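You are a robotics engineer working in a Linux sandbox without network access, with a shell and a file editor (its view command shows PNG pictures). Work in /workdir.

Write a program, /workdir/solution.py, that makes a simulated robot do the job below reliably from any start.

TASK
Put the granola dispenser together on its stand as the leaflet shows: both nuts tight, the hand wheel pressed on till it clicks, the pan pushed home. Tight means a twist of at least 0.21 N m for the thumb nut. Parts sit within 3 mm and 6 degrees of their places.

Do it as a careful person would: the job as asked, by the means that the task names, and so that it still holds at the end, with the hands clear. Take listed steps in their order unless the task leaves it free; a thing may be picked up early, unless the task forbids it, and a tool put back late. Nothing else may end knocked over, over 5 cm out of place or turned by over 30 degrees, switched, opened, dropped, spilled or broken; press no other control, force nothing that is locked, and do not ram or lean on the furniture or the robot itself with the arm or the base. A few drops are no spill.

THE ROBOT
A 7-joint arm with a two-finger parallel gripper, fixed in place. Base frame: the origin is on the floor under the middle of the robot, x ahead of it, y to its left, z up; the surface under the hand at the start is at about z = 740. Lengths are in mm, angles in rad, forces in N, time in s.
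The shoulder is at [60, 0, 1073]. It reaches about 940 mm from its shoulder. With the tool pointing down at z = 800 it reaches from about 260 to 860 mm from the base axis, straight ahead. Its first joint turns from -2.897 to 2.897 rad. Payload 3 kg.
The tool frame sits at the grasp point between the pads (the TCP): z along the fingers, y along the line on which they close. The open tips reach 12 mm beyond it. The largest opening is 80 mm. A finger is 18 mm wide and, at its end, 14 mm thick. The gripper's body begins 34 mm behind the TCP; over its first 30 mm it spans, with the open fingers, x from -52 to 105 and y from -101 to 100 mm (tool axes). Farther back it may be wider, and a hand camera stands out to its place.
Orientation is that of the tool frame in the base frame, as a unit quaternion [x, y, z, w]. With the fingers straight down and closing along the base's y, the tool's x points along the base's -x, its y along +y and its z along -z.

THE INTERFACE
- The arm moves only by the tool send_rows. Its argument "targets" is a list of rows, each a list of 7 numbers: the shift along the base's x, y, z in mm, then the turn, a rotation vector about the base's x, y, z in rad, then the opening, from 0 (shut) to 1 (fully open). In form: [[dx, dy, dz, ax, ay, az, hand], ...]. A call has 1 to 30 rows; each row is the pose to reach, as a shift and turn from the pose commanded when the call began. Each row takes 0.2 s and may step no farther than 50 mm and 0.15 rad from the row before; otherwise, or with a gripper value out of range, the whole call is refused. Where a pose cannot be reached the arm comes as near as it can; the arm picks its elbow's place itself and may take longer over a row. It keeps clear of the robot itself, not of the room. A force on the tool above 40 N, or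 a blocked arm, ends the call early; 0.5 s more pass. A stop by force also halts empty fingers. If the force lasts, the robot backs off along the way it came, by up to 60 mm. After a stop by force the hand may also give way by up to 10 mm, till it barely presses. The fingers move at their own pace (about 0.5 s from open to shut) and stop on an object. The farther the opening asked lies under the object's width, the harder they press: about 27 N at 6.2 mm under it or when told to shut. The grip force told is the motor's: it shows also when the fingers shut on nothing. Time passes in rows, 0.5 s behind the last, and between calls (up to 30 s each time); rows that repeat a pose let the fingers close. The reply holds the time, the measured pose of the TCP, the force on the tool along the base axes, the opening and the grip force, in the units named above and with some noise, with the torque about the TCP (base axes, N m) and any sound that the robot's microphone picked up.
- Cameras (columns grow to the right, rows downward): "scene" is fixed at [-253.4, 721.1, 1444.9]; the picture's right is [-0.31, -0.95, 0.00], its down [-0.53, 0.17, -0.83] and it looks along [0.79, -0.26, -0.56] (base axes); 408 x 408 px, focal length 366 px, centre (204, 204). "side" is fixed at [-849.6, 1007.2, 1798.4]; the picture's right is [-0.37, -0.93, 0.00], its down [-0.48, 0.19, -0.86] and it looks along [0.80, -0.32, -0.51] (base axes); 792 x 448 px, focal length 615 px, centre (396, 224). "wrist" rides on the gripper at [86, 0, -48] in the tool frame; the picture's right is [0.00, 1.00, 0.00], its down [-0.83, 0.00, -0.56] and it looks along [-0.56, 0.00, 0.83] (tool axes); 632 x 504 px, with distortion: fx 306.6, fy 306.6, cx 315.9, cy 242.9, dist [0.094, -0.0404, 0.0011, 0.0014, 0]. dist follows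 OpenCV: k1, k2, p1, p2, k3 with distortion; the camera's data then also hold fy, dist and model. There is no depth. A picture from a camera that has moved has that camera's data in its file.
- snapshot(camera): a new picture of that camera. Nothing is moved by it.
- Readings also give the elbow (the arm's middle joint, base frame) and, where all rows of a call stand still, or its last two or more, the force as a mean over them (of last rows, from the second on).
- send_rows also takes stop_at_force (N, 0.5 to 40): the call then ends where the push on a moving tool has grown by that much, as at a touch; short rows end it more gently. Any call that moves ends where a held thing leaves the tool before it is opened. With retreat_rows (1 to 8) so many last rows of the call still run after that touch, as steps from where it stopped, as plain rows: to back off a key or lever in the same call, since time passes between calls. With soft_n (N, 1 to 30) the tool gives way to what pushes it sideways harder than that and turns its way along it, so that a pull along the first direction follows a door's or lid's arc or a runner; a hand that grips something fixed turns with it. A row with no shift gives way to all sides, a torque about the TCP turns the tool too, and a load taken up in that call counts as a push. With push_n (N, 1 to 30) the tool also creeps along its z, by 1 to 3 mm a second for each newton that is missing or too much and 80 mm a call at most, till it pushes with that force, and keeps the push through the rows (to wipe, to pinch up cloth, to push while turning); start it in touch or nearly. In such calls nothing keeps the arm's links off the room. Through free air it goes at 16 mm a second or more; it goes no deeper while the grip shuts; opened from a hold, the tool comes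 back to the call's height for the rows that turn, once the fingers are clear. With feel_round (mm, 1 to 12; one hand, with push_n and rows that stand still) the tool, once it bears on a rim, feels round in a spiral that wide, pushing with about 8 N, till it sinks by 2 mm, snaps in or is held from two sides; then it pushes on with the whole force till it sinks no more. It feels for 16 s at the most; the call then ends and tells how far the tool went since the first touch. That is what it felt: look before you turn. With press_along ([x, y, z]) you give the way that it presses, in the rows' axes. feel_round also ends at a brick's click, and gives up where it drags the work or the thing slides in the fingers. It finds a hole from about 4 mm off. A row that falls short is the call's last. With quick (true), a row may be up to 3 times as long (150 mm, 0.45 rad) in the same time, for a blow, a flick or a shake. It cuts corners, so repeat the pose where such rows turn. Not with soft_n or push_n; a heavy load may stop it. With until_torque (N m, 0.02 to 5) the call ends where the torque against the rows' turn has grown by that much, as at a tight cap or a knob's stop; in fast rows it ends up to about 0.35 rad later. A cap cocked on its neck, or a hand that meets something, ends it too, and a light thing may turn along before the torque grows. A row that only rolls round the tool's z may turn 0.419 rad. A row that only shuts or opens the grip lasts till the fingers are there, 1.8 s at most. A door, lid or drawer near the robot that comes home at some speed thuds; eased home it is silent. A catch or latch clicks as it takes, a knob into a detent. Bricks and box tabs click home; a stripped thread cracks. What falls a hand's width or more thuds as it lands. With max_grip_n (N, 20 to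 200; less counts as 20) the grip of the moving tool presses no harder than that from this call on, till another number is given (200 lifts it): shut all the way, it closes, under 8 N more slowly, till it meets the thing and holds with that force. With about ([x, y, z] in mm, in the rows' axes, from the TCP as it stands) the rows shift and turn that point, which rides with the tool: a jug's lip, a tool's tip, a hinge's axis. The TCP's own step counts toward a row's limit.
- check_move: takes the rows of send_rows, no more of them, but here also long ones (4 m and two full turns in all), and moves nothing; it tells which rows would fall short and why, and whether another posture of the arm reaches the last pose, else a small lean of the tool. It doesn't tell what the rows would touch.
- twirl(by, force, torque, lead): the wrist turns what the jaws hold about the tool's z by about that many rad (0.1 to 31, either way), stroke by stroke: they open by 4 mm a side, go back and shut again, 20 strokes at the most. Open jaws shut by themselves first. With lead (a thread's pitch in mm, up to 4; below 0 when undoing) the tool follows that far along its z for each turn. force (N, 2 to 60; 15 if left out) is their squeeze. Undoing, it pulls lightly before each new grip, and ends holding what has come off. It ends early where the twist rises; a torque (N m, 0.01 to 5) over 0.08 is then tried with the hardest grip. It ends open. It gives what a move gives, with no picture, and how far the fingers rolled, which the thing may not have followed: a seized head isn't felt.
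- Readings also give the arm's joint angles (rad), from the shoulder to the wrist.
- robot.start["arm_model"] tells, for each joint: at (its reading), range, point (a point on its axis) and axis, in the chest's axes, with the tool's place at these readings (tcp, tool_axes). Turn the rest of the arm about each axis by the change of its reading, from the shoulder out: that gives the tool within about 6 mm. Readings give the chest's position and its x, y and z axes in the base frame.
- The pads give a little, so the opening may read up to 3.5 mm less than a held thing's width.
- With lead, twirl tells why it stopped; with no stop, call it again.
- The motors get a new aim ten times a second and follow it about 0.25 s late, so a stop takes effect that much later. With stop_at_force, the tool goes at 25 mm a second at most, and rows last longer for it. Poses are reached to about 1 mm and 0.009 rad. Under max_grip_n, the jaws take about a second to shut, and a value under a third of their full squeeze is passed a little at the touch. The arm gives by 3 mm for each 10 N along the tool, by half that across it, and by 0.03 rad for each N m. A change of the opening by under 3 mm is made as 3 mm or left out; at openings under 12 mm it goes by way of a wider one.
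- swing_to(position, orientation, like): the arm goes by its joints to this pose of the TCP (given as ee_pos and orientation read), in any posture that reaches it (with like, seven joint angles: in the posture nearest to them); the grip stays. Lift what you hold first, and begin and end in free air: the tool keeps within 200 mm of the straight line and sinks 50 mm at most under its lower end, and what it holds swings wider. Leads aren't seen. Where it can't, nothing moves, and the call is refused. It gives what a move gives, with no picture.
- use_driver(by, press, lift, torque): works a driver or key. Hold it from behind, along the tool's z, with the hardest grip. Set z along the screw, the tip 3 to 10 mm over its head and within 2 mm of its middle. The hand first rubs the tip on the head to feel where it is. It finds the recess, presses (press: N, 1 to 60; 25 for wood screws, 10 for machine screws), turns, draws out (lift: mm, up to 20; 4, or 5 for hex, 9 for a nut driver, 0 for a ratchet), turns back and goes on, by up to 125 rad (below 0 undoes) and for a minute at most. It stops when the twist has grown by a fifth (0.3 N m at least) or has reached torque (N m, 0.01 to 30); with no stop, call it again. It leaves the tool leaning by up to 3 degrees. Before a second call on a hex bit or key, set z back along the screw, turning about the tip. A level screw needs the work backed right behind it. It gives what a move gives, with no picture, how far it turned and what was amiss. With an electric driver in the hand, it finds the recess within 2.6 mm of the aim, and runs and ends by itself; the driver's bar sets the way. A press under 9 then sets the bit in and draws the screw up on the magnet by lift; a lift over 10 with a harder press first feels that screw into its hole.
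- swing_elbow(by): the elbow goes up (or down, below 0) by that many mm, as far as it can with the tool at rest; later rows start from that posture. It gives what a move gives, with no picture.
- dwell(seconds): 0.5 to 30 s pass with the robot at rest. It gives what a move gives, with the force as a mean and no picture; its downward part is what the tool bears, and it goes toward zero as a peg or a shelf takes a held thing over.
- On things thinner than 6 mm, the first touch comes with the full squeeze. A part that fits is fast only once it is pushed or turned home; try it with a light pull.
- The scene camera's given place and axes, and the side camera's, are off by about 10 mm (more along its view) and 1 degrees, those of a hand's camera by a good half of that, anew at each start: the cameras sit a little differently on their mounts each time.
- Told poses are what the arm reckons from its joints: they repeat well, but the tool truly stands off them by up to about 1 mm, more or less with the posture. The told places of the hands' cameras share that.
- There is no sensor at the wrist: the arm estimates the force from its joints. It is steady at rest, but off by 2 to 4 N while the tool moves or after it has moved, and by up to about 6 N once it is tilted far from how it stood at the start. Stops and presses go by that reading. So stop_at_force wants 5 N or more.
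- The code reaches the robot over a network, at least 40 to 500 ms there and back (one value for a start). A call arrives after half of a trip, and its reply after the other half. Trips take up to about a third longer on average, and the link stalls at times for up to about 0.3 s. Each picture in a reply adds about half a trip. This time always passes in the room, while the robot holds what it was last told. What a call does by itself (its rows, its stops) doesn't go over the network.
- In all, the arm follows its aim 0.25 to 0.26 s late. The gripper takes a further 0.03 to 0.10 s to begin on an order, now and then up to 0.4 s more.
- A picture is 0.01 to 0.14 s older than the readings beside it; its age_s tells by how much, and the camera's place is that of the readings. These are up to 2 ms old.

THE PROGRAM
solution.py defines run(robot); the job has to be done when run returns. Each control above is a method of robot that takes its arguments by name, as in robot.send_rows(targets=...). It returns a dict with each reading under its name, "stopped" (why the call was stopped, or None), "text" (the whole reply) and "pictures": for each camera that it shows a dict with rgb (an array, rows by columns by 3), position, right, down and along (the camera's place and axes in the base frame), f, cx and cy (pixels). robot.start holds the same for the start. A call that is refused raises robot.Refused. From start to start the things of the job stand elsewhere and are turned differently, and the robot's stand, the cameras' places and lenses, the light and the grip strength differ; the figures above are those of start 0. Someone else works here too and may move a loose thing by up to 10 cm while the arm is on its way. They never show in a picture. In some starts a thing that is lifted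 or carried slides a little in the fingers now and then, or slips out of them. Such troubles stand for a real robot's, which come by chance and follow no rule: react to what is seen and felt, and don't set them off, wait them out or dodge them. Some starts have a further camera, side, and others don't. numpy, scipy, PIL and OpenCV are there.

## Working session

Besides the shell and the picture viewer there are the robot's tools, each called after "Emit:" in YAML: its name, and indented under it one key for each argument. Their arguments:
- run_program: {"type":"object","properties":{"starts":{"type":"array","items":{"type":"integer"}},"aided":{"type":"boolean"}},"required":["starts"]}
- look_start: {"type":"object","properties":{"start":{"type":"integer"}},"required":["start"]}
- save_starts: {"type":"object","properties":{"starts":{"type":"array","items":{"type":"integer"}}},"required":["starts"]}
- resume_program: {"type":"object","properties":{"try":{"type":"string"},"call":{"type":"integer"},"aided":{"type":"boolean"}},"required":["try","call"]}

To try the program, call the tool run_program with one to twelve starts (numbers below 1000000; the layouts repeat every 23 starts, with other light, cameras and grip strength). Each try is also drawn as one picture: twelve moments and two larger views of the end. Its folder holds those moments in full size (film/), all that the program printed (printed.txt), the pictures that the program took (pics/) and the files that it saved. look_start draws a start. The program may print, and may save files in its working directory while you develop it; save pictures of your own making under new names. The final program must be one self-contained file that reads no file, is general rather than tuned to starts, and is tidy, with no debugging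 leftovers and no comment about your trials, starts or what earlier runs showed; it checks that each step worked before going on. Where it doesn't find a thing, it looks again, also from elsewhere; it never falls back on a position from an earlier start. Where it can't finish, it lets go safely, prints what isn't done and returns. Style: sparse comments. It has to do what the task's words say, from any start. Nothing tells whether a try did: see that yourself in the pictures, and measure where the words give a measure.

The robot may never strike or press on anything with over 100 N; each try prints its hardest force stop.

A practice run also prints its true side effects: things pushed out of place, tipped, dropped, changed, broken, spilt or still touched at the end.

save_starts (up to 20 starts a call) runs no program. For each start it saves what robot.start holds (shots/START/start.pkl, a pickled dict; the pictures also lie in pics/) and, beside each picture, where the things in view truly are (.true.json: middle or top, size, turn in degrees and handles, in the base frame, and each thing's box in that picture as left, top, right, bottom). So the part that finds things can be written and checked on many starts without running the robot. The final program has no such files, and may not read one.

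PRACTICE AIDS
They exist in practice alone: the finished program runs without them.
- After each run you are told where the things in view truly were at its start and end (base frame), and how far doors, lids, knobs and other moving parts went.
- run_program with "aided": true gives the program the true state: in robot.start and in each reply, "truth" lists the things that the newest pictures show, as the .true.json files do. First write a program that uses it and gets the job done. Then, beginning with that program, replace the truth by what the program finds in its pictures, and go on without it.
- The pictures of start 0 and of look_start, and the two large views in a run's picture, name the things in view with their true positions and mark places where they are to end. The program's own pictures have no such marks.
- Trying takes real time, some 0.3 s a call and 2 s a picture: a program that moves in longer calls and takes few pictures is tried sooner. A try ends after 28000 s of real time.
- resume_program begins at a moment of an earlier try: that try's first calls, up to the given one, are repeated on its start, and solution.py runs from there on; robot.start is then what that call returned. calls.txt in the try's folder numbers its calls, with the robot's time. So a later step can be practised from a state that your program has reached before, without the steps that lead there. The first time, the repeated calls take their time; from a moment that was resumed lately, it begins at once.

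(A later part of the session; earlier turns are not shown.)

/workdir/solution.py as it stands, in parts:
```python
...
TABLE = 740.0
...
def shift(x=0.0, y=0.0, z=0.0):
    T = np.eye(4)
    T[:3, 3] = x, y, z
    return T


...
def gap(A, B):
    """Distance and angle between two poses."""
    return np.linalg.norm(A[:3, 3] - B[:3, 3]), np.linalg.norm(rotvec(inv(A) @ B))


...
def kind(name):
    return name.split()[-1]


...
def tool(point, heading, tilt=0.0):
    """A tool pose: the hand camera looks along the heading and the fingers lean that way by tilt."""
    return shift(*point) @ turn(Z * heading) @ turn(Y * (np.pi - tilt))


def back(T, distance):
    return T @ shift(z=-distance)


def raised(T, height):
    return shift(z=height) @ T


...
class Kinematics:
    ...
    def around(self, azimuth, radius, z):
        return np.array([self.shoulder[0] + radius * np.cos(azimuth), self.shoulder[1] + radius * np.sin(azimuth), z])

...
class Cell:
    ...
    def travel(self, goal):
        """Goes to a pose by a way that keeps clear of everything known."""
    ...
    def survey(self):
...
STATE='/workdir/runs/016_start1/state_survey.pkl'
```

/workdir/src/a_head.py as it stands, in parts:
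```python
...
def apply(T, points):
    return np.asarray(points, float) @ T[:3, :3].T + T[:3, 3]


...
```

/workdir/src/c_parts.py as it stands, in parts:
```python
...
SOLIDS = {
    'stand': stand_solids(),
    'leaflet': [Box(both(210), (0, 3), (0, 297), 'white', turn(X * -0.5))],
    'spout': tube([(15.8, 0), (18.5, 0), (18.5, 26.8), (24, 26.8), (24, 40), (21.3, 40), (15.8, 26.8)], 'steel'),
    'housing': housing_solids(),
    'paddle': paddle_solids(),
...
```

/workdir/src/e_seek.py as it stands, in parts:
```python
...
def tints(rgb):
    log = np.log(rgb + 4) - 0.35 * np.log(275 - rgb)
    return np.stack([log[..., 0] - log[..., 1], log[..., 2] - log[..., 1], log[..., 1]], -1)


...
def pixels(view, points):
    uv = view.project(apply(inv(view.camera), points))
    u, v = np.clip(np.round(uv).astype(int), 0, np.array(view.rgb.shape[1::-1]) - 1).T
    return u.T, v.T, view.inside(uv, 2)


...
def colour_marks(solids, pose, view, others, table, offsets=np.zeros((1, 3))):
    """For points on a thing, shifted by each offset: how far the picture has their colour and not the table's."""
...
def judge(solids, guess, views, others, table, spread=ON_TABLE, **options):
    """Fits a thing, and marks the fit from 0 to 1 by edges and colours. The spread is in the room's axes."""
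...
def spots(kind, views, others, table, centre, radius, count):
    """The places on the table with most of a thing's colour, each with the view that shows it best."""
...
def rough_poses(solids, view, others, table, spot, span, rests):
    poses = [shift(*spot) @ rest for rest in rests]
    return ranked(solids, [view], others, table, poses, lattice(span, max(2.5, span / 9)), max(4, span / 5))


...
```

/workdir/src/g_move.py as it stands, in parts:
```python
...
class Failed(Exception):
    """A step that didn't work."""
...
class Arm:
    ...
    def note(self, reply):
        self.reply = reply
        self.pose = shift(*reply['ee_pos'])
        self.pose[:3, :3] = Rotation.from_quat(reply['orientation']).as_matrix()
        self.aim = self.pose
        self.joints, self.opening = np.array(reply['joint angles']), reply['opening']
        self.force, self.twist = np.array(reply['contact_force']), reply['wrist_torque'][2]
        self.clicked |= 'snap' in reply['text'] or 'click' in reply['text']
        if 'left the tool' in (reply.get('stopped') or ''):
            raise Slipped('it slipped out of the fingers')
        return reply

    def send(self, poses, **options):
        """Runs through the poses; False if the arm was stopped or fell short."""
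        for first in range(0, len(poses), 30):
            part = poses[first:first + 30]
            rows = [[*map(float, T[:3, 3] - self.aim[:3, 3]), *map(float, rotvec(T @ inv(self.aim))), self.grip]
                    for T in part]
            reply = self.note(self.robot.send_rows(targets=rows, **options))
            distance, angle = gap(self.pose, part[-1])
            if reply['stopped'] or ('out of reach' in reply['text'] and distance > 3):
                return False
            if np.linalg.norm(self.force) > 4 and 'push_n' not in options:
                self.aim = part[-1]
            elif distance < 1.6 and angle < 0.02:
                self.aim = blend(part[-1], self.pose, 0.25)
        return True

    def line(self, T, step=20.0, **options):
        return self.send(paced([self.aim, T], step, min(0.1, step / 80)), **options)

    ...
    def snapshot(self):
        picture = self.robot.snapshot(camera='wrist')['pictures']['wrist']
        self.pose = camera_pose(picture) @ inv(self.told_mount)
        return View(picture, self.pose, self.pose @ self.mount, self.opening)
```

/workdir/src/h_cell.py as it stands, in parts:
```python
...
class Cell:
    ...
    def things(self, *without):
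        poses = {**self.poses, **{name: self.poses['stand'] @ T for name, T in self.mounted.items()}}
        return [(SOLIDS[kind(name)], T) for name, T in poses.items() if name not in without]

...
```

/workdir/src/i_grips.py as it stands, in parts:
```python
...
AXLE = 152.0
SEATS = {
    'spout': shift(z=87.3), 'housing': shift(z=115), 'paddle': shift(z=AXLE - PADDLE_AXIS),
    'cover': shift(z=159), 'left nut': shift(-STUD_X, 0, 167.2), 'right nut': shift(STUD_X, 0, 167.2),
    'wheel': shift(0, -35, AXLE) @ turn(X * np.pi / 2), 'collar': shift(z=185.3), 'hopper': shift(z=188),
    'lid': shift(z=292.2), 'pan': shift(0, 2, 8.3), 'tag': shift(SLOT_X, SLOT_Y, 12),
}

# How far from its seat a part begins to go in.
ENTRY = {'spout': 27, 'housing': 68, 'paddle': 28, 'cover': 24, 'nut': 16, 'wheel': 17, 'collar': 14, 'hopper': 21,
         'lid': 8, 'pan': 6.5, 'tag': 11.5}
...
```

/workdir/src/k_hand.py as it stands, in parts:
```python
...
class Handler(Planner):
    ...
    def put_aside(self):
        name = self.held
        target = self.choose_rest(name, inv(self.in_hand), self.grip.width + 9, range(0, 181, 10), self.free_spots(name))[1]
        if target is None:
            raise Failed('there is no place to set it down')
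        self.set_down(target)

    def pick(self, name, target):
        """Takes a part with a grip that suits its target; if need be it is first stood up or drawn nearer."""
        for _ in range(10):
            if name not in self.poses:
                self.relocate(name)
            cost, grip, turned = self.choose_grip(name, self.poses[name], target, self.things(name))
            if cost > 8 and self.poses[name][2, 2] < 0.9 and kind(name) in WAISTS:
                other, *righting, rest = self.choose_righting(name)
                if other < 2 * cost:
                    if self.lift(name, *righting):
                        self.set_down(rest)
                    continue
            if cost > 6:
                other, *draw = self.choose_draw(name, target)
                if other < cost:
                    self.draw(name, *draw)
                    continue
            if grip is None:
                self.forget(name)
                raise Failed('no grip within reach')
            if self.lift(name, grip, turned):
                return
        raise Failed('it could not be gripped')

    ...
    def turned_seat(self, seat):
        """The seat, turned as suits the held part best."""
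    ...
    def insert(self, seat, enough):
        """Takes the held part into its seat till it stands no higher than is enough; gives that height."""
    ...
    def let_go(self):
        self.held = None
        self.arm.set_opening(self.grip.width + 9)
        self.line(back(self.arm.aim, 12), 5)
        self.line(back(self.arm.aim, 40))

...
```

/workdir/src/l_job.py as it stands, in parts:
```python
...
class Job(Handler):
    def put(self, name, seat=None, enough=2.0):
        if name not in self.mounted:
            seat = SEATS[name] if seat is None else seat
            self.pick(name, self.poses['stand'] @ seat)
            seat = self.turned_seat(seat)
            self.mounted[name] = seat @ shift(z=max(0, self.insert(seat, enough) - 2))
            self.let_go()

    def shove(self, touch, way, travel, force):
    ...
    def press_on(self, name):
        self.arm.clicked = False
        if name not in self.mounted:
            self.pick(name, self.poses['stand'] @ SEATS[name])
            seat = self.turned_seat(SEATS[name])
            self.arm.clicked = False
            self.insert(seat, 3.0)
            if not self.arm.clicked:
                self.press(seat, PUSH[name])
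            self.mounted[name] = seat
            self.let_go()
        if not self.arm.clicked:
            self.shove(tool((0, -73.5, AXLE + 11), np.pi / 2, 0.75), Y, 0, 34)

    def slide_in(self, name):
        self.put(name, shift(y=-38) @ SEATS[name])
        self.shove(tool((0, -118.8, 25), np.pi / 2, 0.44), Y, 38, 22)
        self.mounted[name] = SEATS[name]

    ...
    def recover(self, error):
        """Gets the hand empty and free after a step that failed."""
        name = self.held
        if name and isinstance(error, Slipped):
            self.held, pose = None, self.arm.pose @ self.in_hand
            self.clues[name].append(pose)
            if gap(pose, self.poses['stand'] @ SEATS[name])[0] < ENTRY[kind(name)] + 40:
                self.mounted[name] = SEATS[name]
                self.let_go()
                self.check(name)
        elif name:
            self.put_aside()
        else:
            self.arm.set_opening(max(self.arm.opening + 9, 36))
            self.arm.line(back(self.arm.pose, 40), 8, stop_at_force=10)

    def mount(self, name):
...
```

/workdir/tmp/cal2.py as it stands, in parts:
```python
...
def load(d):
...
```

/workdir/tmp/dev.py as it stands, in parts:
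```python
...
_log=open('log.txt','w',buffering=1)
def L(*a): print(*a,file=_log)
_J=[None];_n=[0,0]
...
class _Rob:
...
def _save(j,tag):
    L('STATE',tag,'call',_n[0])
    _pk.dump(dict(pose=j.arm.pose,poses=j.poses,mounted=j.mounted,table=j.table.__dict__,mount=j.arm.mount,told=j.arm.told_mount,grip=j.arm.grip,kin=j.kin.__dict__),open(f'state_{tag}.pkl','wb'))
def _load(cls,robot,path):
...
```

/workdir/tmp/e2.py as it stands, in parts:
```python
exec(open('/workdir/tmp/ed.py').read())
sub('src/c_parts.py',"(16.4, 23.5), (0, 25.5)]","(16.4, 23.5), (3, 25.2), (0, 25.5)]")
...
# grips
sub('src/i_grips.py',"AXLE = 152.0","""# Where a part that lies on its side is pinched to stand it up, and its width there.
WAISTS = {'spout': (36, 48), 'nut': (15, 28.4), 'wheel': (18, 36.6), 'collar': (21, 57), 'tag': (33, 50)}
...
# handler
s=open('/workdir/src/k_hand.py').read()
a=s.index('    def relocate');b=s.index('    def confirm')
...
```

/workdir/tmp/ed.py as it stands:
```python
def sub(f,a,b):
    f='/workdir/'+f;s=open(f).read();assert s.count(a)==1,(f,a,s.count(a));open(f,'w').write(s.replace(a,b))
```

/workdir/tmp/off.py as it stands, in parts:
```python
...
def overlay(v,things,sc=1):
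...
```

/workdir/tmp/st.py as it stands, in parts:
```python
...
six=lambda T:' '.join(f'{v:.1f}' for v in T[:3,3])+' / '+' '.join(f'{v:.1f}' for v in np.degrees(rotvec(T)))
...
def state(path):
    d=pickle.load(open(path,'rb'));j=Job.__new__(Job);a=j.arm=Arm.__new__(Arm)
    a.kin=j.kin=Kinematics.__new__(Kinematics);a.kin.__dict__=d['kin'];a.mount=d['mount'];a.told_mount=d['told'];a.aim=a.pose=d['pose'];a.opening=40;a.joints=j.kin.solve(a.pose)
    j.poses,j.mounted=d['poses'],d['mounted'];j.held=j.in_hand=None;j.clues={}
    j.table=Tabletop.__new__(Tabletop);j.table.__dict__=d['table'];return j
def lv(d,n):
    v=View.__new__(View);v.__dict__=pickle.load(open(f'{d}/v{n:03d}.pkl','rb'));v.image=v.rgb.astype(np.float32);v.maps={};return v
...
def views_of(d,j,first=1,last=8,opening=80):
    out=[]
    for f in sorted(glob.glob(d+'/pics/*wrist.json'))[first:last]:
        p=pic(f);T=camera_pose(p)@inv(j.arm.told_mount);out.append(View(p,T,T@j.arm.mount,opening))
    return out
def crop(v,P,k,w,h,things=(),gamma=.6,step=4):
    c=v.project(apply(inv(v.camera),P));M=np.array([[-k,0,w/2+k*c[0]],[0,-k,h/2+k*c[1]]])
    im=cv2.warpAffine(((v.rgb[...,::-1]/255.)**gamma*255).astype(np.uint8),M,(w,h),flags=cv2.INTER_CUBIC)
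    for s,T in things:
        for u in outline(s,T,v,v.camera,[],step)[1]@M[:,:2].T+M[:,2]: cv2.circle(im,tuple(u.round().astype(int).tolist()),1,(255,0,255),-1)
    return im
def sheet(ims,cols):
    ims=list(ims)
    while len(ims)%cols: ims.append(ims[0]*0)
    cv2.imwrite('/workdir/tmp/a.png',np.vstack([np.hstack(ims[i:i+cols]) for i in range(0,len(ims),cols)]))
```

```bash
cd /workdir; python3 - <<'EOF'
exec(open('/workdir/tmp/ed.py').read())
sub('src/l_job.py',"""    def put(self, name, seat=None, enough=2.0):
        if name not in self.mounted:
            seat = SEATS[name] if seat is None else seat
            self.pick(name, self.poses['stand'] @ seat)
            seat = self.turned_seat(seat)
            self.mounted[name] = seat @ shift(z=max(0, self.insert(seat, enough) - 2))
            self.let_go()
""","""    def put(self, name):
        if name not in self.mounted:
            self.pick(name)
            seat = self.turned_seat(FIRST[name])
            self.insert(seat, 2.0)
            self.mounted[name] = seat
            self.let_go()
""")
s=open('/workdir/src/l_job.py').read()
s=s.replace("self.pick(name, self.poses['stand'] @ SEATS[name])","self.pick(name)")
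s=s.replace("self.put(name, shift(y=-38) @ SEATS[name])","self.put(name)")
s=s.replace("tool((0, -118.8, 25), np.pi / 2, 0.44), Y, 38, 22)","tool((0, -118.8, 25), np.pi / 2, 0.44), Y, SLIDE, 22)")
s=s.replace("tool((0, -73.5, AXLE + 11), np.pi / 2, 0.75)","tool((0, -75, AXLE + 3), np.pi / 2, 0.75)")
s=s.replace("""            if gap(pose, self.poses['stand'] @ SEATS[name])[0] < ENTRY[kind(name)] + 40:
                self.mounted[name] = SEATS[name]
""","""            if gap(pose, self.poses['stand'] @ FIRST[name])[0] < ENTRY[kind(name)] + 40:
                self.mounted[name] = FIRST[name]
""")
s+='''
    def withdraw(self):
        """Sets down what is still held, and takes the hand up and away from the work."""
        arm = self.arm
        if self.held:
            try:
                self.put_aside()
            except Failed:
                pass
        if self.held:
            arm.line(raised(arm.aim, TABLE - arm.aim[2, 3]), 4, stop_at_force=6)
            self.let_go()
        azimuth = self.kin.azimuth(arm.aim[:3, 3])
        try:
            self.travel(tool(self.kin.around(azimuth, 380, TABLE + 400), azimuth))
        except Failed:
            arm.line(back(arm.pose, 60), 8, stop_at_force=10)
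'''
open('/workdir/src/l_job.py','w').write(s)
sub('src/i_grips.py',"# How far from its seat","""# Where each part is first put: the pan is set between its rails and slid home from there.
SLIDE = 38.0
FIRST = {**SEATS, 'pan': shift(y=-SLIDE) @ SEATS['pan']}

# How far from its seat""")
sub('src/k_hand.py','''    def pick(self, name, target):
        """Takes a part with a grip that suits its target; if need be it is first stood up or drawn nearer."""
''','''    def pick(self, name):
        """Takes a part with a grip that suits its place; if need be it is first stood up or drawn nearer."""
        target = self.poses['stand'] @ FIRST[name]
''')
sub('src/g_move.py',"""            reply = self.note(self.robot.send_rows(targets=rows, **options))
""","""            try:
                reply = self.note(self.robot.send_rows(targets=rows, **options))
            except self.robot.Refused as refusal:
                raise Failed(f'a move was refused ({refusal})')
""")
sub('src/g_move.py',"""        picture = self.robot.snapshot(camera='wrist')['pictures']['wrist']
""","""        reply = self.robot.snapshot(camera='wrist')
        self.listen(reply)
        picture = reply['pictures']['wrist']
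""")
sub('src/g_move.py',"""        self.clicked |= 'snap' in reply['text'] or 'click' in reply['text']
""","""        self.listen(reply)
""")
sub('src/g_move.py',"""    def send(self, poses""","""    def listen(self, reply):
        heard = reply['text'].partition('heard:')[2]
        self.clicked |= 'snap' in heard or 'click' in heard

    def send(self, poses""")
EOF
grep -h "heard" runs/016_start*/log.txt | sed 's/.*g[0-9.]* //' | cut -c1-60 | sort | uniq -c
cat > tmp/run1.py <<'EOF'

def run(robot):
    j=_J[0]=Job(_Rob(robot))
    try:
        j.survey();_save(j,'survey')
        for n in SEATS: j.mount(n);_save(j,n.replace(' ',''))
        print('done')
    except Exception as e: L(_tb.format_exc());print('failed',list(j.mounted)[-1:],repr(e))
    j.withdraw()
EOF
cat > tmp/run2.py <<'EOF'

def run(robot):
    j=_load(Job,_Rob(robot),STATE)
    try:
        for n in SEATS:
            if n not in j.mounted: j.mount(n);_save(j,n.replace(' ',''))
        print('done')
    except Exception as e: L(_tb.format_exc());print('failed',list(j.mounted)[-1:],repr(e))
    j.withdraw()
EOF
sed -i 's/_wrap(Handler,.pick.);/_wrap(Handler,"pick");_wrap(Job,"shove",lambda s,r,a:r);_wrap(Job,"tighten",lambda s,r,a:r);_wrap(Job,"screw_on");_wrap(Handler,"insert");_wrap(Cell,"travel") if 0 else 0;/' tmp/dev.py
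sed -i "s/^def L(\*a): print(\*a,file=_log)/def L(*a): print(*a,file=_log)\n_rec0=Job.recover\ndef _rec(s,e): L('NOTE recover',repr(e),s.held);_rec0(s,e)\nJob.recover=_rec/" tmp/dev.py
bash tmp/mk.sh; python3 -m pyflakes solution.py 2>/dev/null | head
```

```text
      3 heard: snap stopped in row 16: FORCE
built
```

Emit:
run_program:
  starts: [46,48,49,50,51,53]

```text
start 46: the program ran to its end; ended at 1009 s after 439 calls; force stops 0; side effects: none; picture: runs/025_start46/film.png
truly, at the start (base frame, mm): steel spout middle [435.0, 398.0, 760.0], turned -26.0 degrees; wheel housing middle [292.0, 566.0, 762.0], turned -76.0 degrees; housing cover middle [421.0, 611.0, 760.0], turned -34.0 degrees; paddle wheel middle [531.0, 539.0, 761.0], turned -32.0 degrees; sealing collar middle [629.0, 232.0, 751.0], turned -15.0 degrees; clear hopper middle [782.0, 278.0, 799.0], turned -37.0 degrees; hopper lid middle [887.0, 162.0, 756.0], turned -46.0 degrees; spill pan middle [474.0, 717.0, 748.0], turned 51.0 degrees; granola name tag middle [610.0, 590.0, 764.0], turned -32.0 degrees; thumb nut middle [703.0, 83.0, 747.0], turned -28.0 degrees; thumb nut middle [766.0, 72.0, 747.0], turned -66.0 degrees; black hand wheel middle [635.0, 108.0, 753.0], turned -43.0 degrees
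truly, at the end (base frame, mm): steel spout middle [640.0, 400.0, 847.0], turned -71.0 degrees; wheel housing middle [640.0, 400.0, 877.0], turned -45.0 degrees; housing cover middle [640.0, 400.0, 919.0], turned -45.0 degrees; paddle wheel middle [634.0, 394.0, 892.0], turned -44.0 degrees; sealing collar middle [640.0, 400.0, 937.0], turned -24.0 degrees; clear hopper middle [640.0, 400.0, 984.0], turned -33.0 degrees; hopper lid middle [640.0, 399.0, 1048.0], turned -30.0 degrees; spill pan middle [634.0, 394.0, 756.0], turned -45.0 degrees; granola name tag middle [533.0, 419.0, 772.0], turned -45.0 degrees; thumb nut middle [685.0, 354.0, 915.0], turned 140.0 degrees; thumb nut middle [595.0, 445.0, 915.0], turned 103.0 degrees; black hand wheel middle [607.0, 366.0, 892.0], turned -44.0 degrees
done

start 48: the program ran to its end; ended at 931 s after 414 calls; force stops 0; side effects: none; picture: runs/025_start48/film.png
truly, at the start (base frame, mm): steel spout middle [433.0, 429.0, 760.0], turned -48.0 degrees; wheel housing middle [327.0, 537.0, 762.0], turned -51.0 degrees; housing cover middle [397.0, 633.0, 760.0], turned -45.0 degrees; paddle wheel middle [488.0, 540.0, 761.0], turned -31.0 degrees; sealing collar middle [533.0, 183.0, 751.0], turned -8.0 degrees; clear hopper middle [817.0, 342.0, 799.0], turned -16.0 degrees; hopper lid middle [913.0, 217.0, 756.0], turned -32.0 degrees; spill pan middle [476.0, 719.0, 748.0], turned 58.0 degrees; granola name tag middle [566.0, 615.0, 764.0], turned -73.0 degrees; thumb nut middle [702.0, 83.0, 747.0], turned -66.0 degrees; thumb nut middle [838.0, 115.0, 747.0], turned -46.0 degrees; black hand wheel middle [695.0, 228.0, 753.0], turned -82.0 degrees
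truly, at the end (base frame, mm): steel spout middle [639.0, 399.0, 847.0], turned -90.0 degrees; wheel housing middle [640.0, 399.0, 877.0], turned -45.0 degrees; housing cover middle [640.0, 400.0, 919.0], turned -45.0 degrees; paddle wheel middle [634.0, 393.0, 892.0], turned -45.0 degrees; sealing collar middle [640.0, 399.0, 937.0], turned 7.0 degrees; clear hopper middle [639.0, 399.0, 984.0], turned 75.0 degrees; hopper lid middle [640.0, 399.0, 1048.0], turned 88.0 degrees; spill pan middle [635.0, 394.0, 756.0], turned -45.0 degrees; granola name tag middle [534.0, 419.0, 772.0], turned -45.0 degrees; thumb nut middle [595.0, 445.0, 915.0], turned 101.0 degrees; thumb nut middle [685.0, 354.0, 915.0], turned 110.0 degrees; black hand wheel middle [607.0, 365.0, 892.0], turned -45.0 degrees
done

start 49: the program ran to its end; ended at 958 s after 425 calls; force stops 0; side effects: none; picture: runs/025_start49/film.png
truly, at the start (base frame, mm): steel spout middle [428.0, 416.0, 760.0], turned -54.0 degrees; wheel housing middle [336.0, 573.0, 762.0], turned -57.0 degrees; housing cover middle [406.0, 640.0, 760.0], turned -45.0 degrees; paddle wheel middle [516.0, 534.0, 761.0], turned -28.0 degrees; sealing collar middle [591.0, 272.0, 751.0], turned -36.0 degrees; clear hopper middle [785.0, 292.0, 799.0], turned -58.0 degrees; hopper lid middle [910.0, 175.0, 756.0], turned -41.0 degrees; spill pan middle [487.0, 689.0, 748.0], turned 43.0 degrees; granola name tag middle [594.0, 592.0, 764.0], turned -33.0 degrees; thumb nut middle [659.0, 137.0, 747.0], turned -65.0 degrees; thumb nut middle [759.0, 82.0, 747.0], turned -44.0 degrees; black hand wheel middle [735.0, 164.0, 753.0], turned -32.0 degrees
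truly, at the end (base frame, mm): steel spout middle [640.0, 400.0, 847.0], turned -99.0 degrees; wheel housing middle [640.0, 400.0, 877.0], turned -45.0 degrees; housing cover middle [640.0, 401.0, 919.0], turned -45.0 degrees; paddle wheel middle [634.0, 393.0, 892.0], turned -45.0 degrees; sealing collar middle [640.0, 401.0, 937.0], turned -36.0 degrees; clear hopper middle [640.0, 400.0, 984.0], turned -45.0 degrees; hopper lid middle [640.0, 401.0, 1048.0], turned 94.0 degrees; spill pan middle [634.0, 394.0, 756.0], turned -45.0 degrees; granola name tag middle [533.0, 420.0, 772.0], turned -45.0 degrees; thumb nut middle [685.0, 354.0, 915.0], turned 91.0 degrees; thumb nut middle [595.0, 445.0, 915.0], turned 132.0 degrees; black hand wheel middle [607.0, 366.0, 892.0], turned -45.0 degrees
done

start 50: the program ran to its end; ended at 939 s after 455 calls; force stops 0; side effects: none; picture: runs/025_start50/film.png
truly, at the start (base frame, mm): steel spout middle [387.0, 418.0, 760.0], turned -27.0 degrees; wheel housing middle [336.0, 546.0, 762.0], turned -42.0 degrees; housing cover middle [413.0, 618.0, 760.0], turned -37.0 degrees; paddle wheel middle [516.0, 542.0, 761.0], turned -40.0 degrees; sealing collar middle [684.0, 230.0, 751.0], turned -46.0 degrees; clear hopper middle [778.0, 300.0, 799.0], turned -49.0 degrees; hopper lid middle [900.0, 237.0, 756.0], turned -50.0 degrees; spill pan middle [483.0, 698.0, 748.0], turned 51.0 degrees; granola name tag middle [598.0, 598.0, 764.0], turned -71.0 degrees; thumb nut middle [657.0, 87.0, 747.0], turned -71.0 degrees; thumb nut middle [814.0, 110.0, 747.0], turned -38.0 degrees; black hand wheel middle [691.0, 142.0, 753.0], turned -44.0 degrees
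truly, at the end (base frame, mm): steel spout middle [640.0, 399.0, 847.0], turned -71.0 degrees; wheel housing middle [640.0, 400.0, 877.0], turned -45.0 degrees; housing cover middle [640.0, 400.0, 919.0], turned -45.0 degrees; paddle wheel middle [634.0, 393.0, 892.0], turned -45.0 degrees; sealing collar middle [640.0, 400.0, 937.0], turned -91.0 degrees; clear hopper middle [640.0, 400.0, 984.0], turned -32.0 degrees; hopper lid middle [641.0, 400.0, 1048.0], turned 85.0 degrees; spill pan middle [634.0, 394.0, 756.0], turned -45.0 degrees; granola name tag middle [534.0, 418.0, 772.0], turned -45.0 degrees; thumb nut middle [685.0, 354.0, 915.0], turned 96.0 degrees; thumb nut middle [595.0, 445.0, 915.0], turned 115.0 degrees; black hand wheel middle [607.0, 366.0, 892.0], turned -45.0 degrees
done

start 51: the program ran to its end; ended at 969 s after 477 calls; force stops 0; side effects: none; picture: runs/025_start51/film.png
truly, at the start (base frame, mm): steel spout middle [448.0, 407.0, 760.0], turned -21.0 degrees; wheel housing middle [280.0, 550.0, 762.0], turned -9.0 degrees; housing cover middle [383.0, 639.0, 760.0], turned -59.0 degrees; paddle wheel middle [511.0, 538.0, 761.0], turned -40.0 degrees; sealing collar middle [630.0, 234.0, 751.0], turned -18.0 degrees; clear hopper middle [779.0, 274.0, 799.0], turned -35.0 degrees; hopper lid middle [895.0, 195.0, 756.0], turned -54.0 degrees; spill pan middle [486.0, 704.0, 748.0], turned 44.0 degrees; granola name tag middle [635.0, 572.0, 764.0], turned -34.0 degrees; thumb nut middle [681.0, 54.0, 747.0], turned -10.0 degrees; thumb nut middle [850.0, 88.0, 747.0], turned -34.0 degrees; black hand wheel middle [660.0, 156.0, 753.0], turned -62.0 degrees
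truly, at the end (base frame, mm): steel spout middle [640.0, 399.0, 847.0], turned -67.0 degrees; wheel housing middle [640.0, 400.0, 877.0], turned -45.0 degrees; housing cover middle [640.0, 400.0, 919.0], turned -45.0 degrees; paddle wheel middle [634.0, 394.0, 892.0], turned -45.0 degrees; sealing collar middle [641.0, 400.0, 937.0], turned -17.0 degrees; clear hopper middle [641.0, 400.0, 984.0], turned -34.0 degrees; hopper lid middle [641.0, 401.0, 1048.0], turned -39.0 degrees; spill pan middle [634.0, 394.0, 756.0], turned -45.0 degrees; granola name tag middle [533.0, 419.0, 772.0], turned -45.0 degrees; thumb nut middle [685.0, 354.0, 915.0], turned 161.0 degrees; thumb nut middle [595.0, 445.0, 915.0], turned 133.0 degrees; black hand wheel middle [606.0, 366.0, 892.0], turned -45.0 degrees
done

start 53: the program ran to its end; ended at 71 s after 36 calls; force stops 0; side effects: none; picture: runs/025_start53/film.png
truly, at the start (base frame, mm): steel spout middle [392.0, 379.0, 760.0], turned -16.0 degrees; wheel housing middle [312.0, 584.0, 762.0], turned -25.0 degrees; housing cover middle [407.0, 640.0, 760.0], turned -45.0 degrees; paddle wheel middle [494.0, 536.0, 761.0], turned -35.0 degrees; sealing collar middle [544.0, 253.0, 751.0], turned -38.0 degrees; clear hopper middle [837.0, 368.0, 799.0], turned -76.0 degrees; hopper lid middle [897.0, 189.0, 756.0], turned -65.0 degrees; spill pan middle [478.0, 706.0, 748.0], turned 40.0 degrees; granola name tag middle [583.0, 590.0, 764.0], turned -24.0 degrees; thumb nut middle [730.0, 25.0, 747.0], turned -30.0 degrees; thumb nut middle [851.0, 79.0, 747.0], turned -27.0 degrees; black hand wheel middle [682.0, 114.0, 753.0], turned -36.0 degrees
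truly, at the end (base frame, mm): steel spout middle [392.0, 379.0, 760.0], turned -16.0 degrees; wheel housing middle [312.0, 584.0, 762.0], turned -25.0 degrees; housing cover middle [407.0, 640.0, 760.0], turned -45.0 degrees; paddle wheel middle [494.0, 536.0, 761.0], turned -35.0 degrees; sealing collar middle [544.0, 253.0, 751.0], turned -38.0 degrees; clear hopper middle [837.0, 368.0, 799.0], turned -76.0 degrees; hopper lid middle [897.0, 189.0, 756.0], turned -65.0 degrees; spill pan middle [478.0, 706.0, 748.0], turned 40.0 degrees; granola name tag middle [583.0, 590.0, 764.0], turned -24.0 degrees; thumb nut middle [730.0, 25.0, 747.0], turned -30.0 degrees; thumb nut middle [851.0, 79.0, 747.0], turned -27.0 degrees; black hand wheel middle [682.0, 114.0, 753.0], turned -36.0 degrees; card block middle [583.0, 590.0, 747.0], turned -24.0 degrees; draining block middle [837.0, 368.0, 751.0], turned -76.0 degrees; granola dispenser leaflet middle [682.0, 764.0, 873.0], turned -48.0 degrees
failed [] Failed('no free way')
```

```bash
cd /workdir; cut -c1-170 runs/025_start53/log.txt | head -48; for s in 46 48 49 50 51; do echo == $s; grep -E "RAISED|NOTE|^relocate|^study ->|^check -> False|grasp -> \(False|^feel ->|^choose_(draw|righting) ->" runs/025_start$s/log.txt | sed 's/np.float64//g' | sed -E 's/([0-9]\.[0-9][0-9])[0-9]+/\1/g' | cut -c1-110; done
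```

```text
  #1 send_7  t2 p[556.9, 54.8, 1109.9] F[-0.2, -1.1, 1.5] T[0.0, 0.07, -0.23] o80.0 g0.0 
  #3 send_8  t4 p[491.0, 252.9, 1109.6] F[-0.4, 1.0, -0.1] T[-0.1, -0.16, -0.13] o80.0 g0.1 
  #5 send_8  t6 p[350.5, 406.4, 1109.5] F[0.9, -1.6, 0.5] T[0.19, 0.09, -0.28] o80.0 g0.1 
  #6 swing  t8 p[350.7, 406.3, 1110.0] F[0.4, -1.4, 0.4] T[0.05, -0.02, -0.2] o80.0 g0.0 
    seek stand 0.79 641.2 396.9 739.2 / 0.3 0.0 -45.6
    fit0 leaflet q0.59 d -4.3 3.8 -0.1 / -0.0 0.1 -1.2
  #8 send_23  t16 p[617.5, 392.7, 1035.1] F[0.2, -2.3, 1.7] T[-0.01, 0.01, 0.01] o80.0 g0.1 
  #10 send_14  t19 p[653.8, 360.8, 1032.7] F[0.6, -0.9, 1.0] T[0.11, 0.13, -0.18] o80.0 g0.1 
  #12 send_14  t22 p[533.8, 322.9, 1003.0] F[0.8, 0.2, 0.0] T[-0.11, -0.05, -0.22] o80.0 g0.1 
  #14 send_15  t26 p[615.4, 423.9, 1033.2] F[-0.8, 0.7, 0.7] T[-0.19, -0.17, -0.23] o80.0 g0.0 
calibrate [0.87 0.9  0.87 0.82 0.83 0.92 0.78] 639.1 398.3 740.0 / 0.1 -0.0 -45.0 mount 2.7 -0.7 -5.1 / -0.1 -0.2 -0.6
    seek paddle 0.72 499.3 542.1 739.7 / -0.0 -0.0 -34.9
    seek block 0.90 581.8 587.6 739.9 / 0.0 -0.0 156.2
    seek collar 0.83 542.7 251.1 740.4 / -0.0 -0.0 0.0
    seek drainer 0.85 836.3 366.2 740.1 / 0.0 -0.1 14.4
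    seek lid 0.87 894.5 187.8 740.0 / -0.0 -0.0 -0.0
    seek cover 0.83 406.2 637.6 739.7 / -0.0 -0.0 135.1
    seek housing 0.91 311.2 582.5 739.9 / -0.0 -0.0 155.0
    seek pan 0.76 470.9 710.6 739.9 / -0.1 0.0 40.2
    seek spout 0.49 825.3 626.3 740.0 / 0.0 0.0 0.0
    seek wheel 0.85 681.0 113.3 740.0 / -0.0 0.0 -0.0
    seek nut 0.83 728.0 24.4 740.1 / 0.0 -0.0 -0.0
    seek nut 0.80 849.0 77.7 740.0 / -0.0 -0.0 -0.0
STATE survey call 15
pick spout
choose_draw spout
choose_draw -> (inf, None)
pick RAISED Failed('no grip within reach')
recover
NOTE recover Failed('no grip within reach') None
  #16 send_3  t38 p[615.1, 423.7, 1033.2] F[-0.1, 0.8, 0.6] T[-0.14, -0.09, -0.21] o80.0 g0.0 
  #17 send_5 {'stop_at_force': 10} t40 p[620.9, 418.0, 1072.2] F[-0.5, -0.4, 0.1] T[-0.04, 0.02, -0.27] o80.0 g0.1 
pick spout
relocate spout
  #18 send_21  t45 p[702.5, 425.5, 1018.4] F[-0.4, -1.1, 1.2] T[0.03, 0.02, -0.29] o80.0 g0.1 
    seek spout 0.40 748.3 558.9 740.0 / 0.0 0.0 0.0
    seek spout 0.63 791.6 569.2 758.1 / 36.6 -88.6 -109.4
study spout
  #20 send_9  t51 p[664.5, 489.1, 936.1] F[1.7, 0.5, 2.7] T[-0.13, 0.07, -0.16] o80.0 g0.0 
  #22 send_20  t56 p[582.1, 422.2, 939.5] F[-0.9, -2.3, 1.6] T[0.06, -0.29, -0.24] o80.0 g0.0 
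    fit1 spout q0.69 d -15.8 20.7 18.1 / 77.1 13.8 17.0
    fit2 spout q0.69 d -15.8 20.7 18.1 / 77.1 13.8 17.0
study -> (np.float64(0.69), 'tip', 78, '762.0 603.8 758.1 / 77.1 13.8 17.0')
choose_righting spout
choose_righting -> (inf, None, False)
choose_draw spout
choose_draw -> (inf, None)
pick RAISED Failed('no grip within reach')
== 46
feel -> ((-0.15), '-2.3 -0.2 -0.2 / -0.0 0.2 -0.3')
pick RAISED Slipped('it slipped out of the fingers')
screw_on RAISED Slipped('it slipped out of the fingers')
NOTE recover Slipped('it slipped out of the fingers') left nut
relocate left nut
study -> ((0.83), 'tip', 0, '766.4 74.1 740.2 / 0.0 0.0 0.0')
feel -> ((6.14), '2.5 0.9 6.1 / -0.0 0.0 0.3')
feel -> ((6.75), '3.2 1.2 6.8 / 0.1 0.5 0.5')
pick RAISED Slipped('it slipped out of the fingers')
NOTE recover Slipped('it slipped out of the fingers') collar
relocate collar
study -> ((0.91), 'tip', 0, '640.8 239.6 740.0 / 0.1 -0.1 -0.0')
choose_draw -> ((6.5), 't20/a0 w22')
feel -> ((-1.58), '-1.3 -1.0 -1.6 / 0.0 -0.4 -0.4')
== 48
feel -> ((-0.47), '0.3 1.3 -0.5 / -0.2 -2.0 -0.7')
choose_draw -> ((6.4), 't20/a0 w2.5')
choose_draw -> ((6.5), 't25/a0 w70')
== 49
grasp -> (False, 't10/a0 w58')
relocate housing
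study -> ((0.92), 'tip', 0, '277.4 512.0 740.2 / 0.1 -0.1 123.7')
feel -> ((0.54), '-2.0 1.2 0.5 / 0.2 -0.5 0.2')
feel -> ((0.78), '-1.7 0.8 0.8 / -0.1 -0.1 -0.1')
feel -> ((7.61), '2.5 -0.3 7.6 / 0.0 0.5 0.3')
feel -> ((7.19), '2.5 -0.3 7.2 / 0.0 0.5 -0.3')
choose_draw -> ((6.2), 't20/a0 w2.5')
feel -> ((-0.37), '-2.0 -0.0 -0.4 / 0.0 0.2 -0.2')
== 50
feel -> ((49.89), '-2.2 0.9 49.9 / -0.4 0.4 0.5')
feel -> ((0.44), '-2.4 1.0 0.4 / -0.1 0.9 -0.2')
feel -> ((7.20), '1.6 -0.3 7.2 / 0.4 -0.0 0.2')
feel -> ((6.60), '2.1 -0.7 6.6 / -0.2 0.3 0.3')
choose_draw -> ((6.1), 't20/a0 w2.5')
insert RAISED Slipped('it slipped out of the fingers')
NOTE recover Slipped('it slipped out of the fingers') pan
relocate pan
study -> ((0.86), 'tip', 0, '449.3 587.8 739.8 / 0.1 0.1 64.6')
choose_draw -> ((5.9), 't0/a0 w2.5')
grasp -> (False, 't0/a0 w2.5')
relocate pan
study -> ((0.87), 'tip', 0, '373.0 603.5 739.7 / 0.1 -0.1 64.8')
choose_draw -> ((7.1), 't25/a0 w70')
== 51
grasp -> (False, 't0/a0 w48')
relocate spout
study -> ((0.87), 'tip', 0, '466.9 360.0 739.5 / -0.0 -0.0 -0.0')
feel -> ((6.89), '1.5 1.2 6.9 / 0.1 -0.2 0.4')
feel -> ((6.80), '1.2 1.3 6.8 / -0.2 0.0 -0.1')
choose_draw -> ((6.1), 't20/a0 w22')
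choose_draw -> (inf, None)
feel -> ((-0.38), '0.7 -0.9 -0.4 / -0.0 0.2 -0.1')
```

```bash
cd /workdir; cat > tmp/p10.py <<'EOF'
exec(open('/workdir/tmp/st.py').read())
d='runs/025_start53';j=state(d+'/state_survey.pkl')
print(six(j.poses['leaflet']))
vs=views_of(d,j,1,4)
ims=[cv2.resize(overlay(v,j.things()),None,fx=.8,fy=.8,interpolation=cv2.INTER_AREA) for v in vs[1:]]
sheet(ims,2)
for r in glob.glob('runs/025_*/state_survey.pkl'): print(r,six(state(r).poses['leaflet']))
EOF
python3 tmp/p10.py; grep -h leaflet runs/025_*/log.txt; grep -h "seek spout" runs/025_*/log.txt | head -8
```

```text
613.2 697.1 740.3 / 0.3 0.1 -49.1
runs/025_start51/state_survey.pkl 637.8 662.4 738.5 / -0.1 0.1 -42.4
runs/025_start53/state_survey.pkl 613.2 697.1 740.3 / 0.3 0.1 -49.1
runs/025_start46/state_survey.pkl 557.5 757.5 738.9 / -0.0 -0.1 -47.4
runs/025_start49/state_survey.pkl 554.6 760.6 741.4 / 0.1 -0.1 -47.4
runs/025_start48/state_survey.pkl 1165.7 410.2 739.9 / 0.2 0.0 -42.0
runs/025_start50/state_survey.pkl 598.6 733.3 740.6 / 0.0 0.2 -46.7
    fit0 leaflet q0.65 d -2.0 3.8 -0.8 / -0.2 -0.1 -0.6
    fit0 leaflet q0.28 d -4.6 -1.6 0.0 / 0.0 0.0 -0.8
    fit0 leaflet q0.80 d 6.0 -2.1 0.6 / 0.1 -0.1 -0.2
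    fit0 leaflet q0.66 d 1.6 1.7 0.2 / 0.0 0.1 -1.1
    fit0 leaflet q0.58 d 1.6 2.1 -0.5 / -0.1 0.1 2.2
    fit0 leaflet q0.59 d -4.3 3.8 -0.1 / -0.0 0.1 -1.2
    seek spout 0.70 435.4 398.0 739.9 / 0.0 -0.0 0.0
    seek spout 0.87 433.4 428.8 739.7 / 0.0 -0.0 0.0
    seek spout 0.73 428.6 415.9 740.0 / 0.0 -0.0 0.0
    seek spout 0.83 386.8 417.1 740.1 / 0.0 -0.0 -0.0
    seek spout 0.79 447.9 407.4 740.0 / 0.0 -0.0 0.0
    seek spout 0.81 466.6 360.1 740.0 / 0.0 -0.0 0.0
    seek spout 0.49 825.3 626.3 740.0 / 0.0 0.0 0.0
    seek spout 0.40 748.3 558.9 740.0 / 0.0 0.0 0.0
```

View /workdir/tmp/a.png

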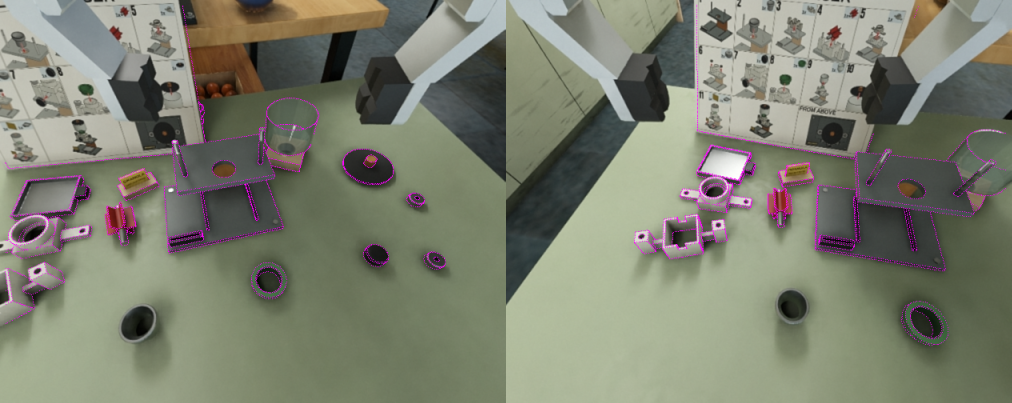

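```bash
cd /workdir; cat > tmp/p11.py <<'EOF'
exec(open('/workdir/tmp/st.py').read())
d='runs/025_start53';j=state(d+'/state_survey.pkl')
vs=views_of(d,j,1,4)
oth=j.things('spout','wheel','left nut','right nut')
for spot,v in spots('spout',vs,oth,j.table,j.poses['stand'][:3,3],520,12):
    g=rough_poses(SOLIDS['spout'],v,oth,j.table,spot,21,[np.eye(4)])[0]
    P,m=judge(SOLIDS['spout'],g,vs,oth,j.table);print(spot.round(),round(m,2),six(P),[round(colour_marks(SOLIDS['spout'],P,w,oth,j.table).mean(),2) for w in vs])
P=shift(391,377,740)
for w in vs:
    u,v,_=pixels(w,apply(P,np.array([[0,0,40],[10,0,40],[-10,0,40],[0,12,40],[0,-12,40],[22,0,40],[-22,0,40]])));print((tints(cv2.blur(w.image,(3,3))[v,u])-j.table.tint).round(2).tolist())
F=pickle.load(open(d+'/fits.pkl','rb'))
ims=[crop(lv(d,F[i][1]),apply(F[i][3],[0,0,20]),2,330,300,[(SOLIDS['spout'],F[i][3])],step=3) for i in (1,2)]+[crop(vs[1],apply(P,[0,0,20]),4,330,300)]
d='runs/025_start48';j=state(d+'/state_survey.pkl');vs=views_of(d,j,1,4)
ims+=[cv2.resize(overlay(v,j.things()),(330,300),interpolation=cv2.INTER_AREA) for v in vs]
sheet(ims,3)
EOF
python3 tmp/p11.py
```

```text
[674. 111. 740.] 0.41 672.2 109.2 739.9 / -0.0 0.0 0.0 [np.float64(0.57), np.float64(0.56), np.float64(0.0)]
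[823.  85. 740.] 0.09 818.3 67.8 740.0 / 0.0 0.0 0.0 [np.float64(0.28), np.float64(0.23), np.float64(0.0)]
[823. 600. 740.] 0.49 825.4 626.3 740.0 / 0.0 0.0 0.0 [np.float64(0.83), np.float64(0.36), np.float64(0.0)]
[713.  23. 740.] 0.19 708.9 21.9 740.0 / -0.0 -0.0 0.0 [np.float64(0.39), np.float64(0.37), np.float64(0.0)]
[797. 573. 740.] 0.31 771.8 569.2 740.0 / -0.0 -0.0 -0.0 [np.float64(0.8), np.float64(0.56), np.float64(0.61)]
[528. 503. 740.] 0.17 556.3 482.5 740.0 / 0.0 -0.0 -0.0 [np.float64(0.0), np.float64(0.71), np.float64(0.74)]
[449. 604. 740.] 0.36 436.7 590.9 740.0 / -0.0 0.0 0.0 [np.float64(0.0), np.float64(0.7), np.float64(0.76)]
[388. 393. 740.] 0.76 391.2 377.1 740.0 / 0.0 -0.0 0.0 [np.float64(0.0), np.float64(0.71), np.float64(0.6)]
[396. 362. 740.] 0.77 391.2 377.1 739.9 / 0.0 -0.0 0.0 [np.float64(0.0), np.float64(0.71), np.float64(0.6)]
[471. 578. 740.] 0.25 449.2 599.8 740.0 / -0.0 0.0 0.0 [np.float64(0.0), np.float64(0.56), np.float64(0.73)]
[775. 547. 740.] 0.32 746.1 566.1 740.0 / 0.0 -0.0 0.0 [np.float64(0.36), np.float64(0.83), np.float64(0.81)]
[498. 903. 740.] 0.0 518.5 887.7 740.0 / 0.0 0.0 0.0 [np.float64(0.0), np.float64(0.0), np.float64(0.65)]
[[0.0, 0.009999999776482582, -0.009999999776482582], [0.0, 0.009999999776482582, -0.009999999776482582], [0.0, 0.009999999776482582, -0.009999999776482582], [0.0, 0.009999999776482582, -0.009999999776482582], [0.0, 0.009999999776482582, -0.009999999776482582], [0.009999999776482582, 0.009999999776482582, -0.019999999552965164], [0.0, 0.009999999776482582, -0.009999999776482582]]
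[[-0.03999999910593033, -0.05000000074505806, -1.9700000286102295], [-0.05999999865889549, 0.03999999910593033, -1.559999942779541], [-0.019999999552965164, -0.009999999776482582, -1.5299999713897705], [0.019999999552965164, 0.10999999940395355, -1.3799999952316284], [0.029999999329447746, -0.029999999329447746, -2.309999942779541], [0.07999999821186066, 0.2199999988079071, -0.03999999910593033], [0.07000000029802322, 0.2199999988079071, -0.23999999463558197]]
[[0.009999999776482582, 0.029999999329447746, -1.2699999809265137], [-0.05000000074505806, -0.03999999910593033, -1.1399999856948853], [0.019999999552965164, 0.019999999552965164, -1.8799999952316284], [-0.05999999865889549, -0.029999999329447746, -1.190000057220459], [0.009999999776482582, 0.019999999552965164, -1.2999999523162842], [0.05000000074505806, 0.20000000298023224, -0.5400000214576721], [0.05999999865889549, 0.1599999964237213, -0.18000000715255737]]
```

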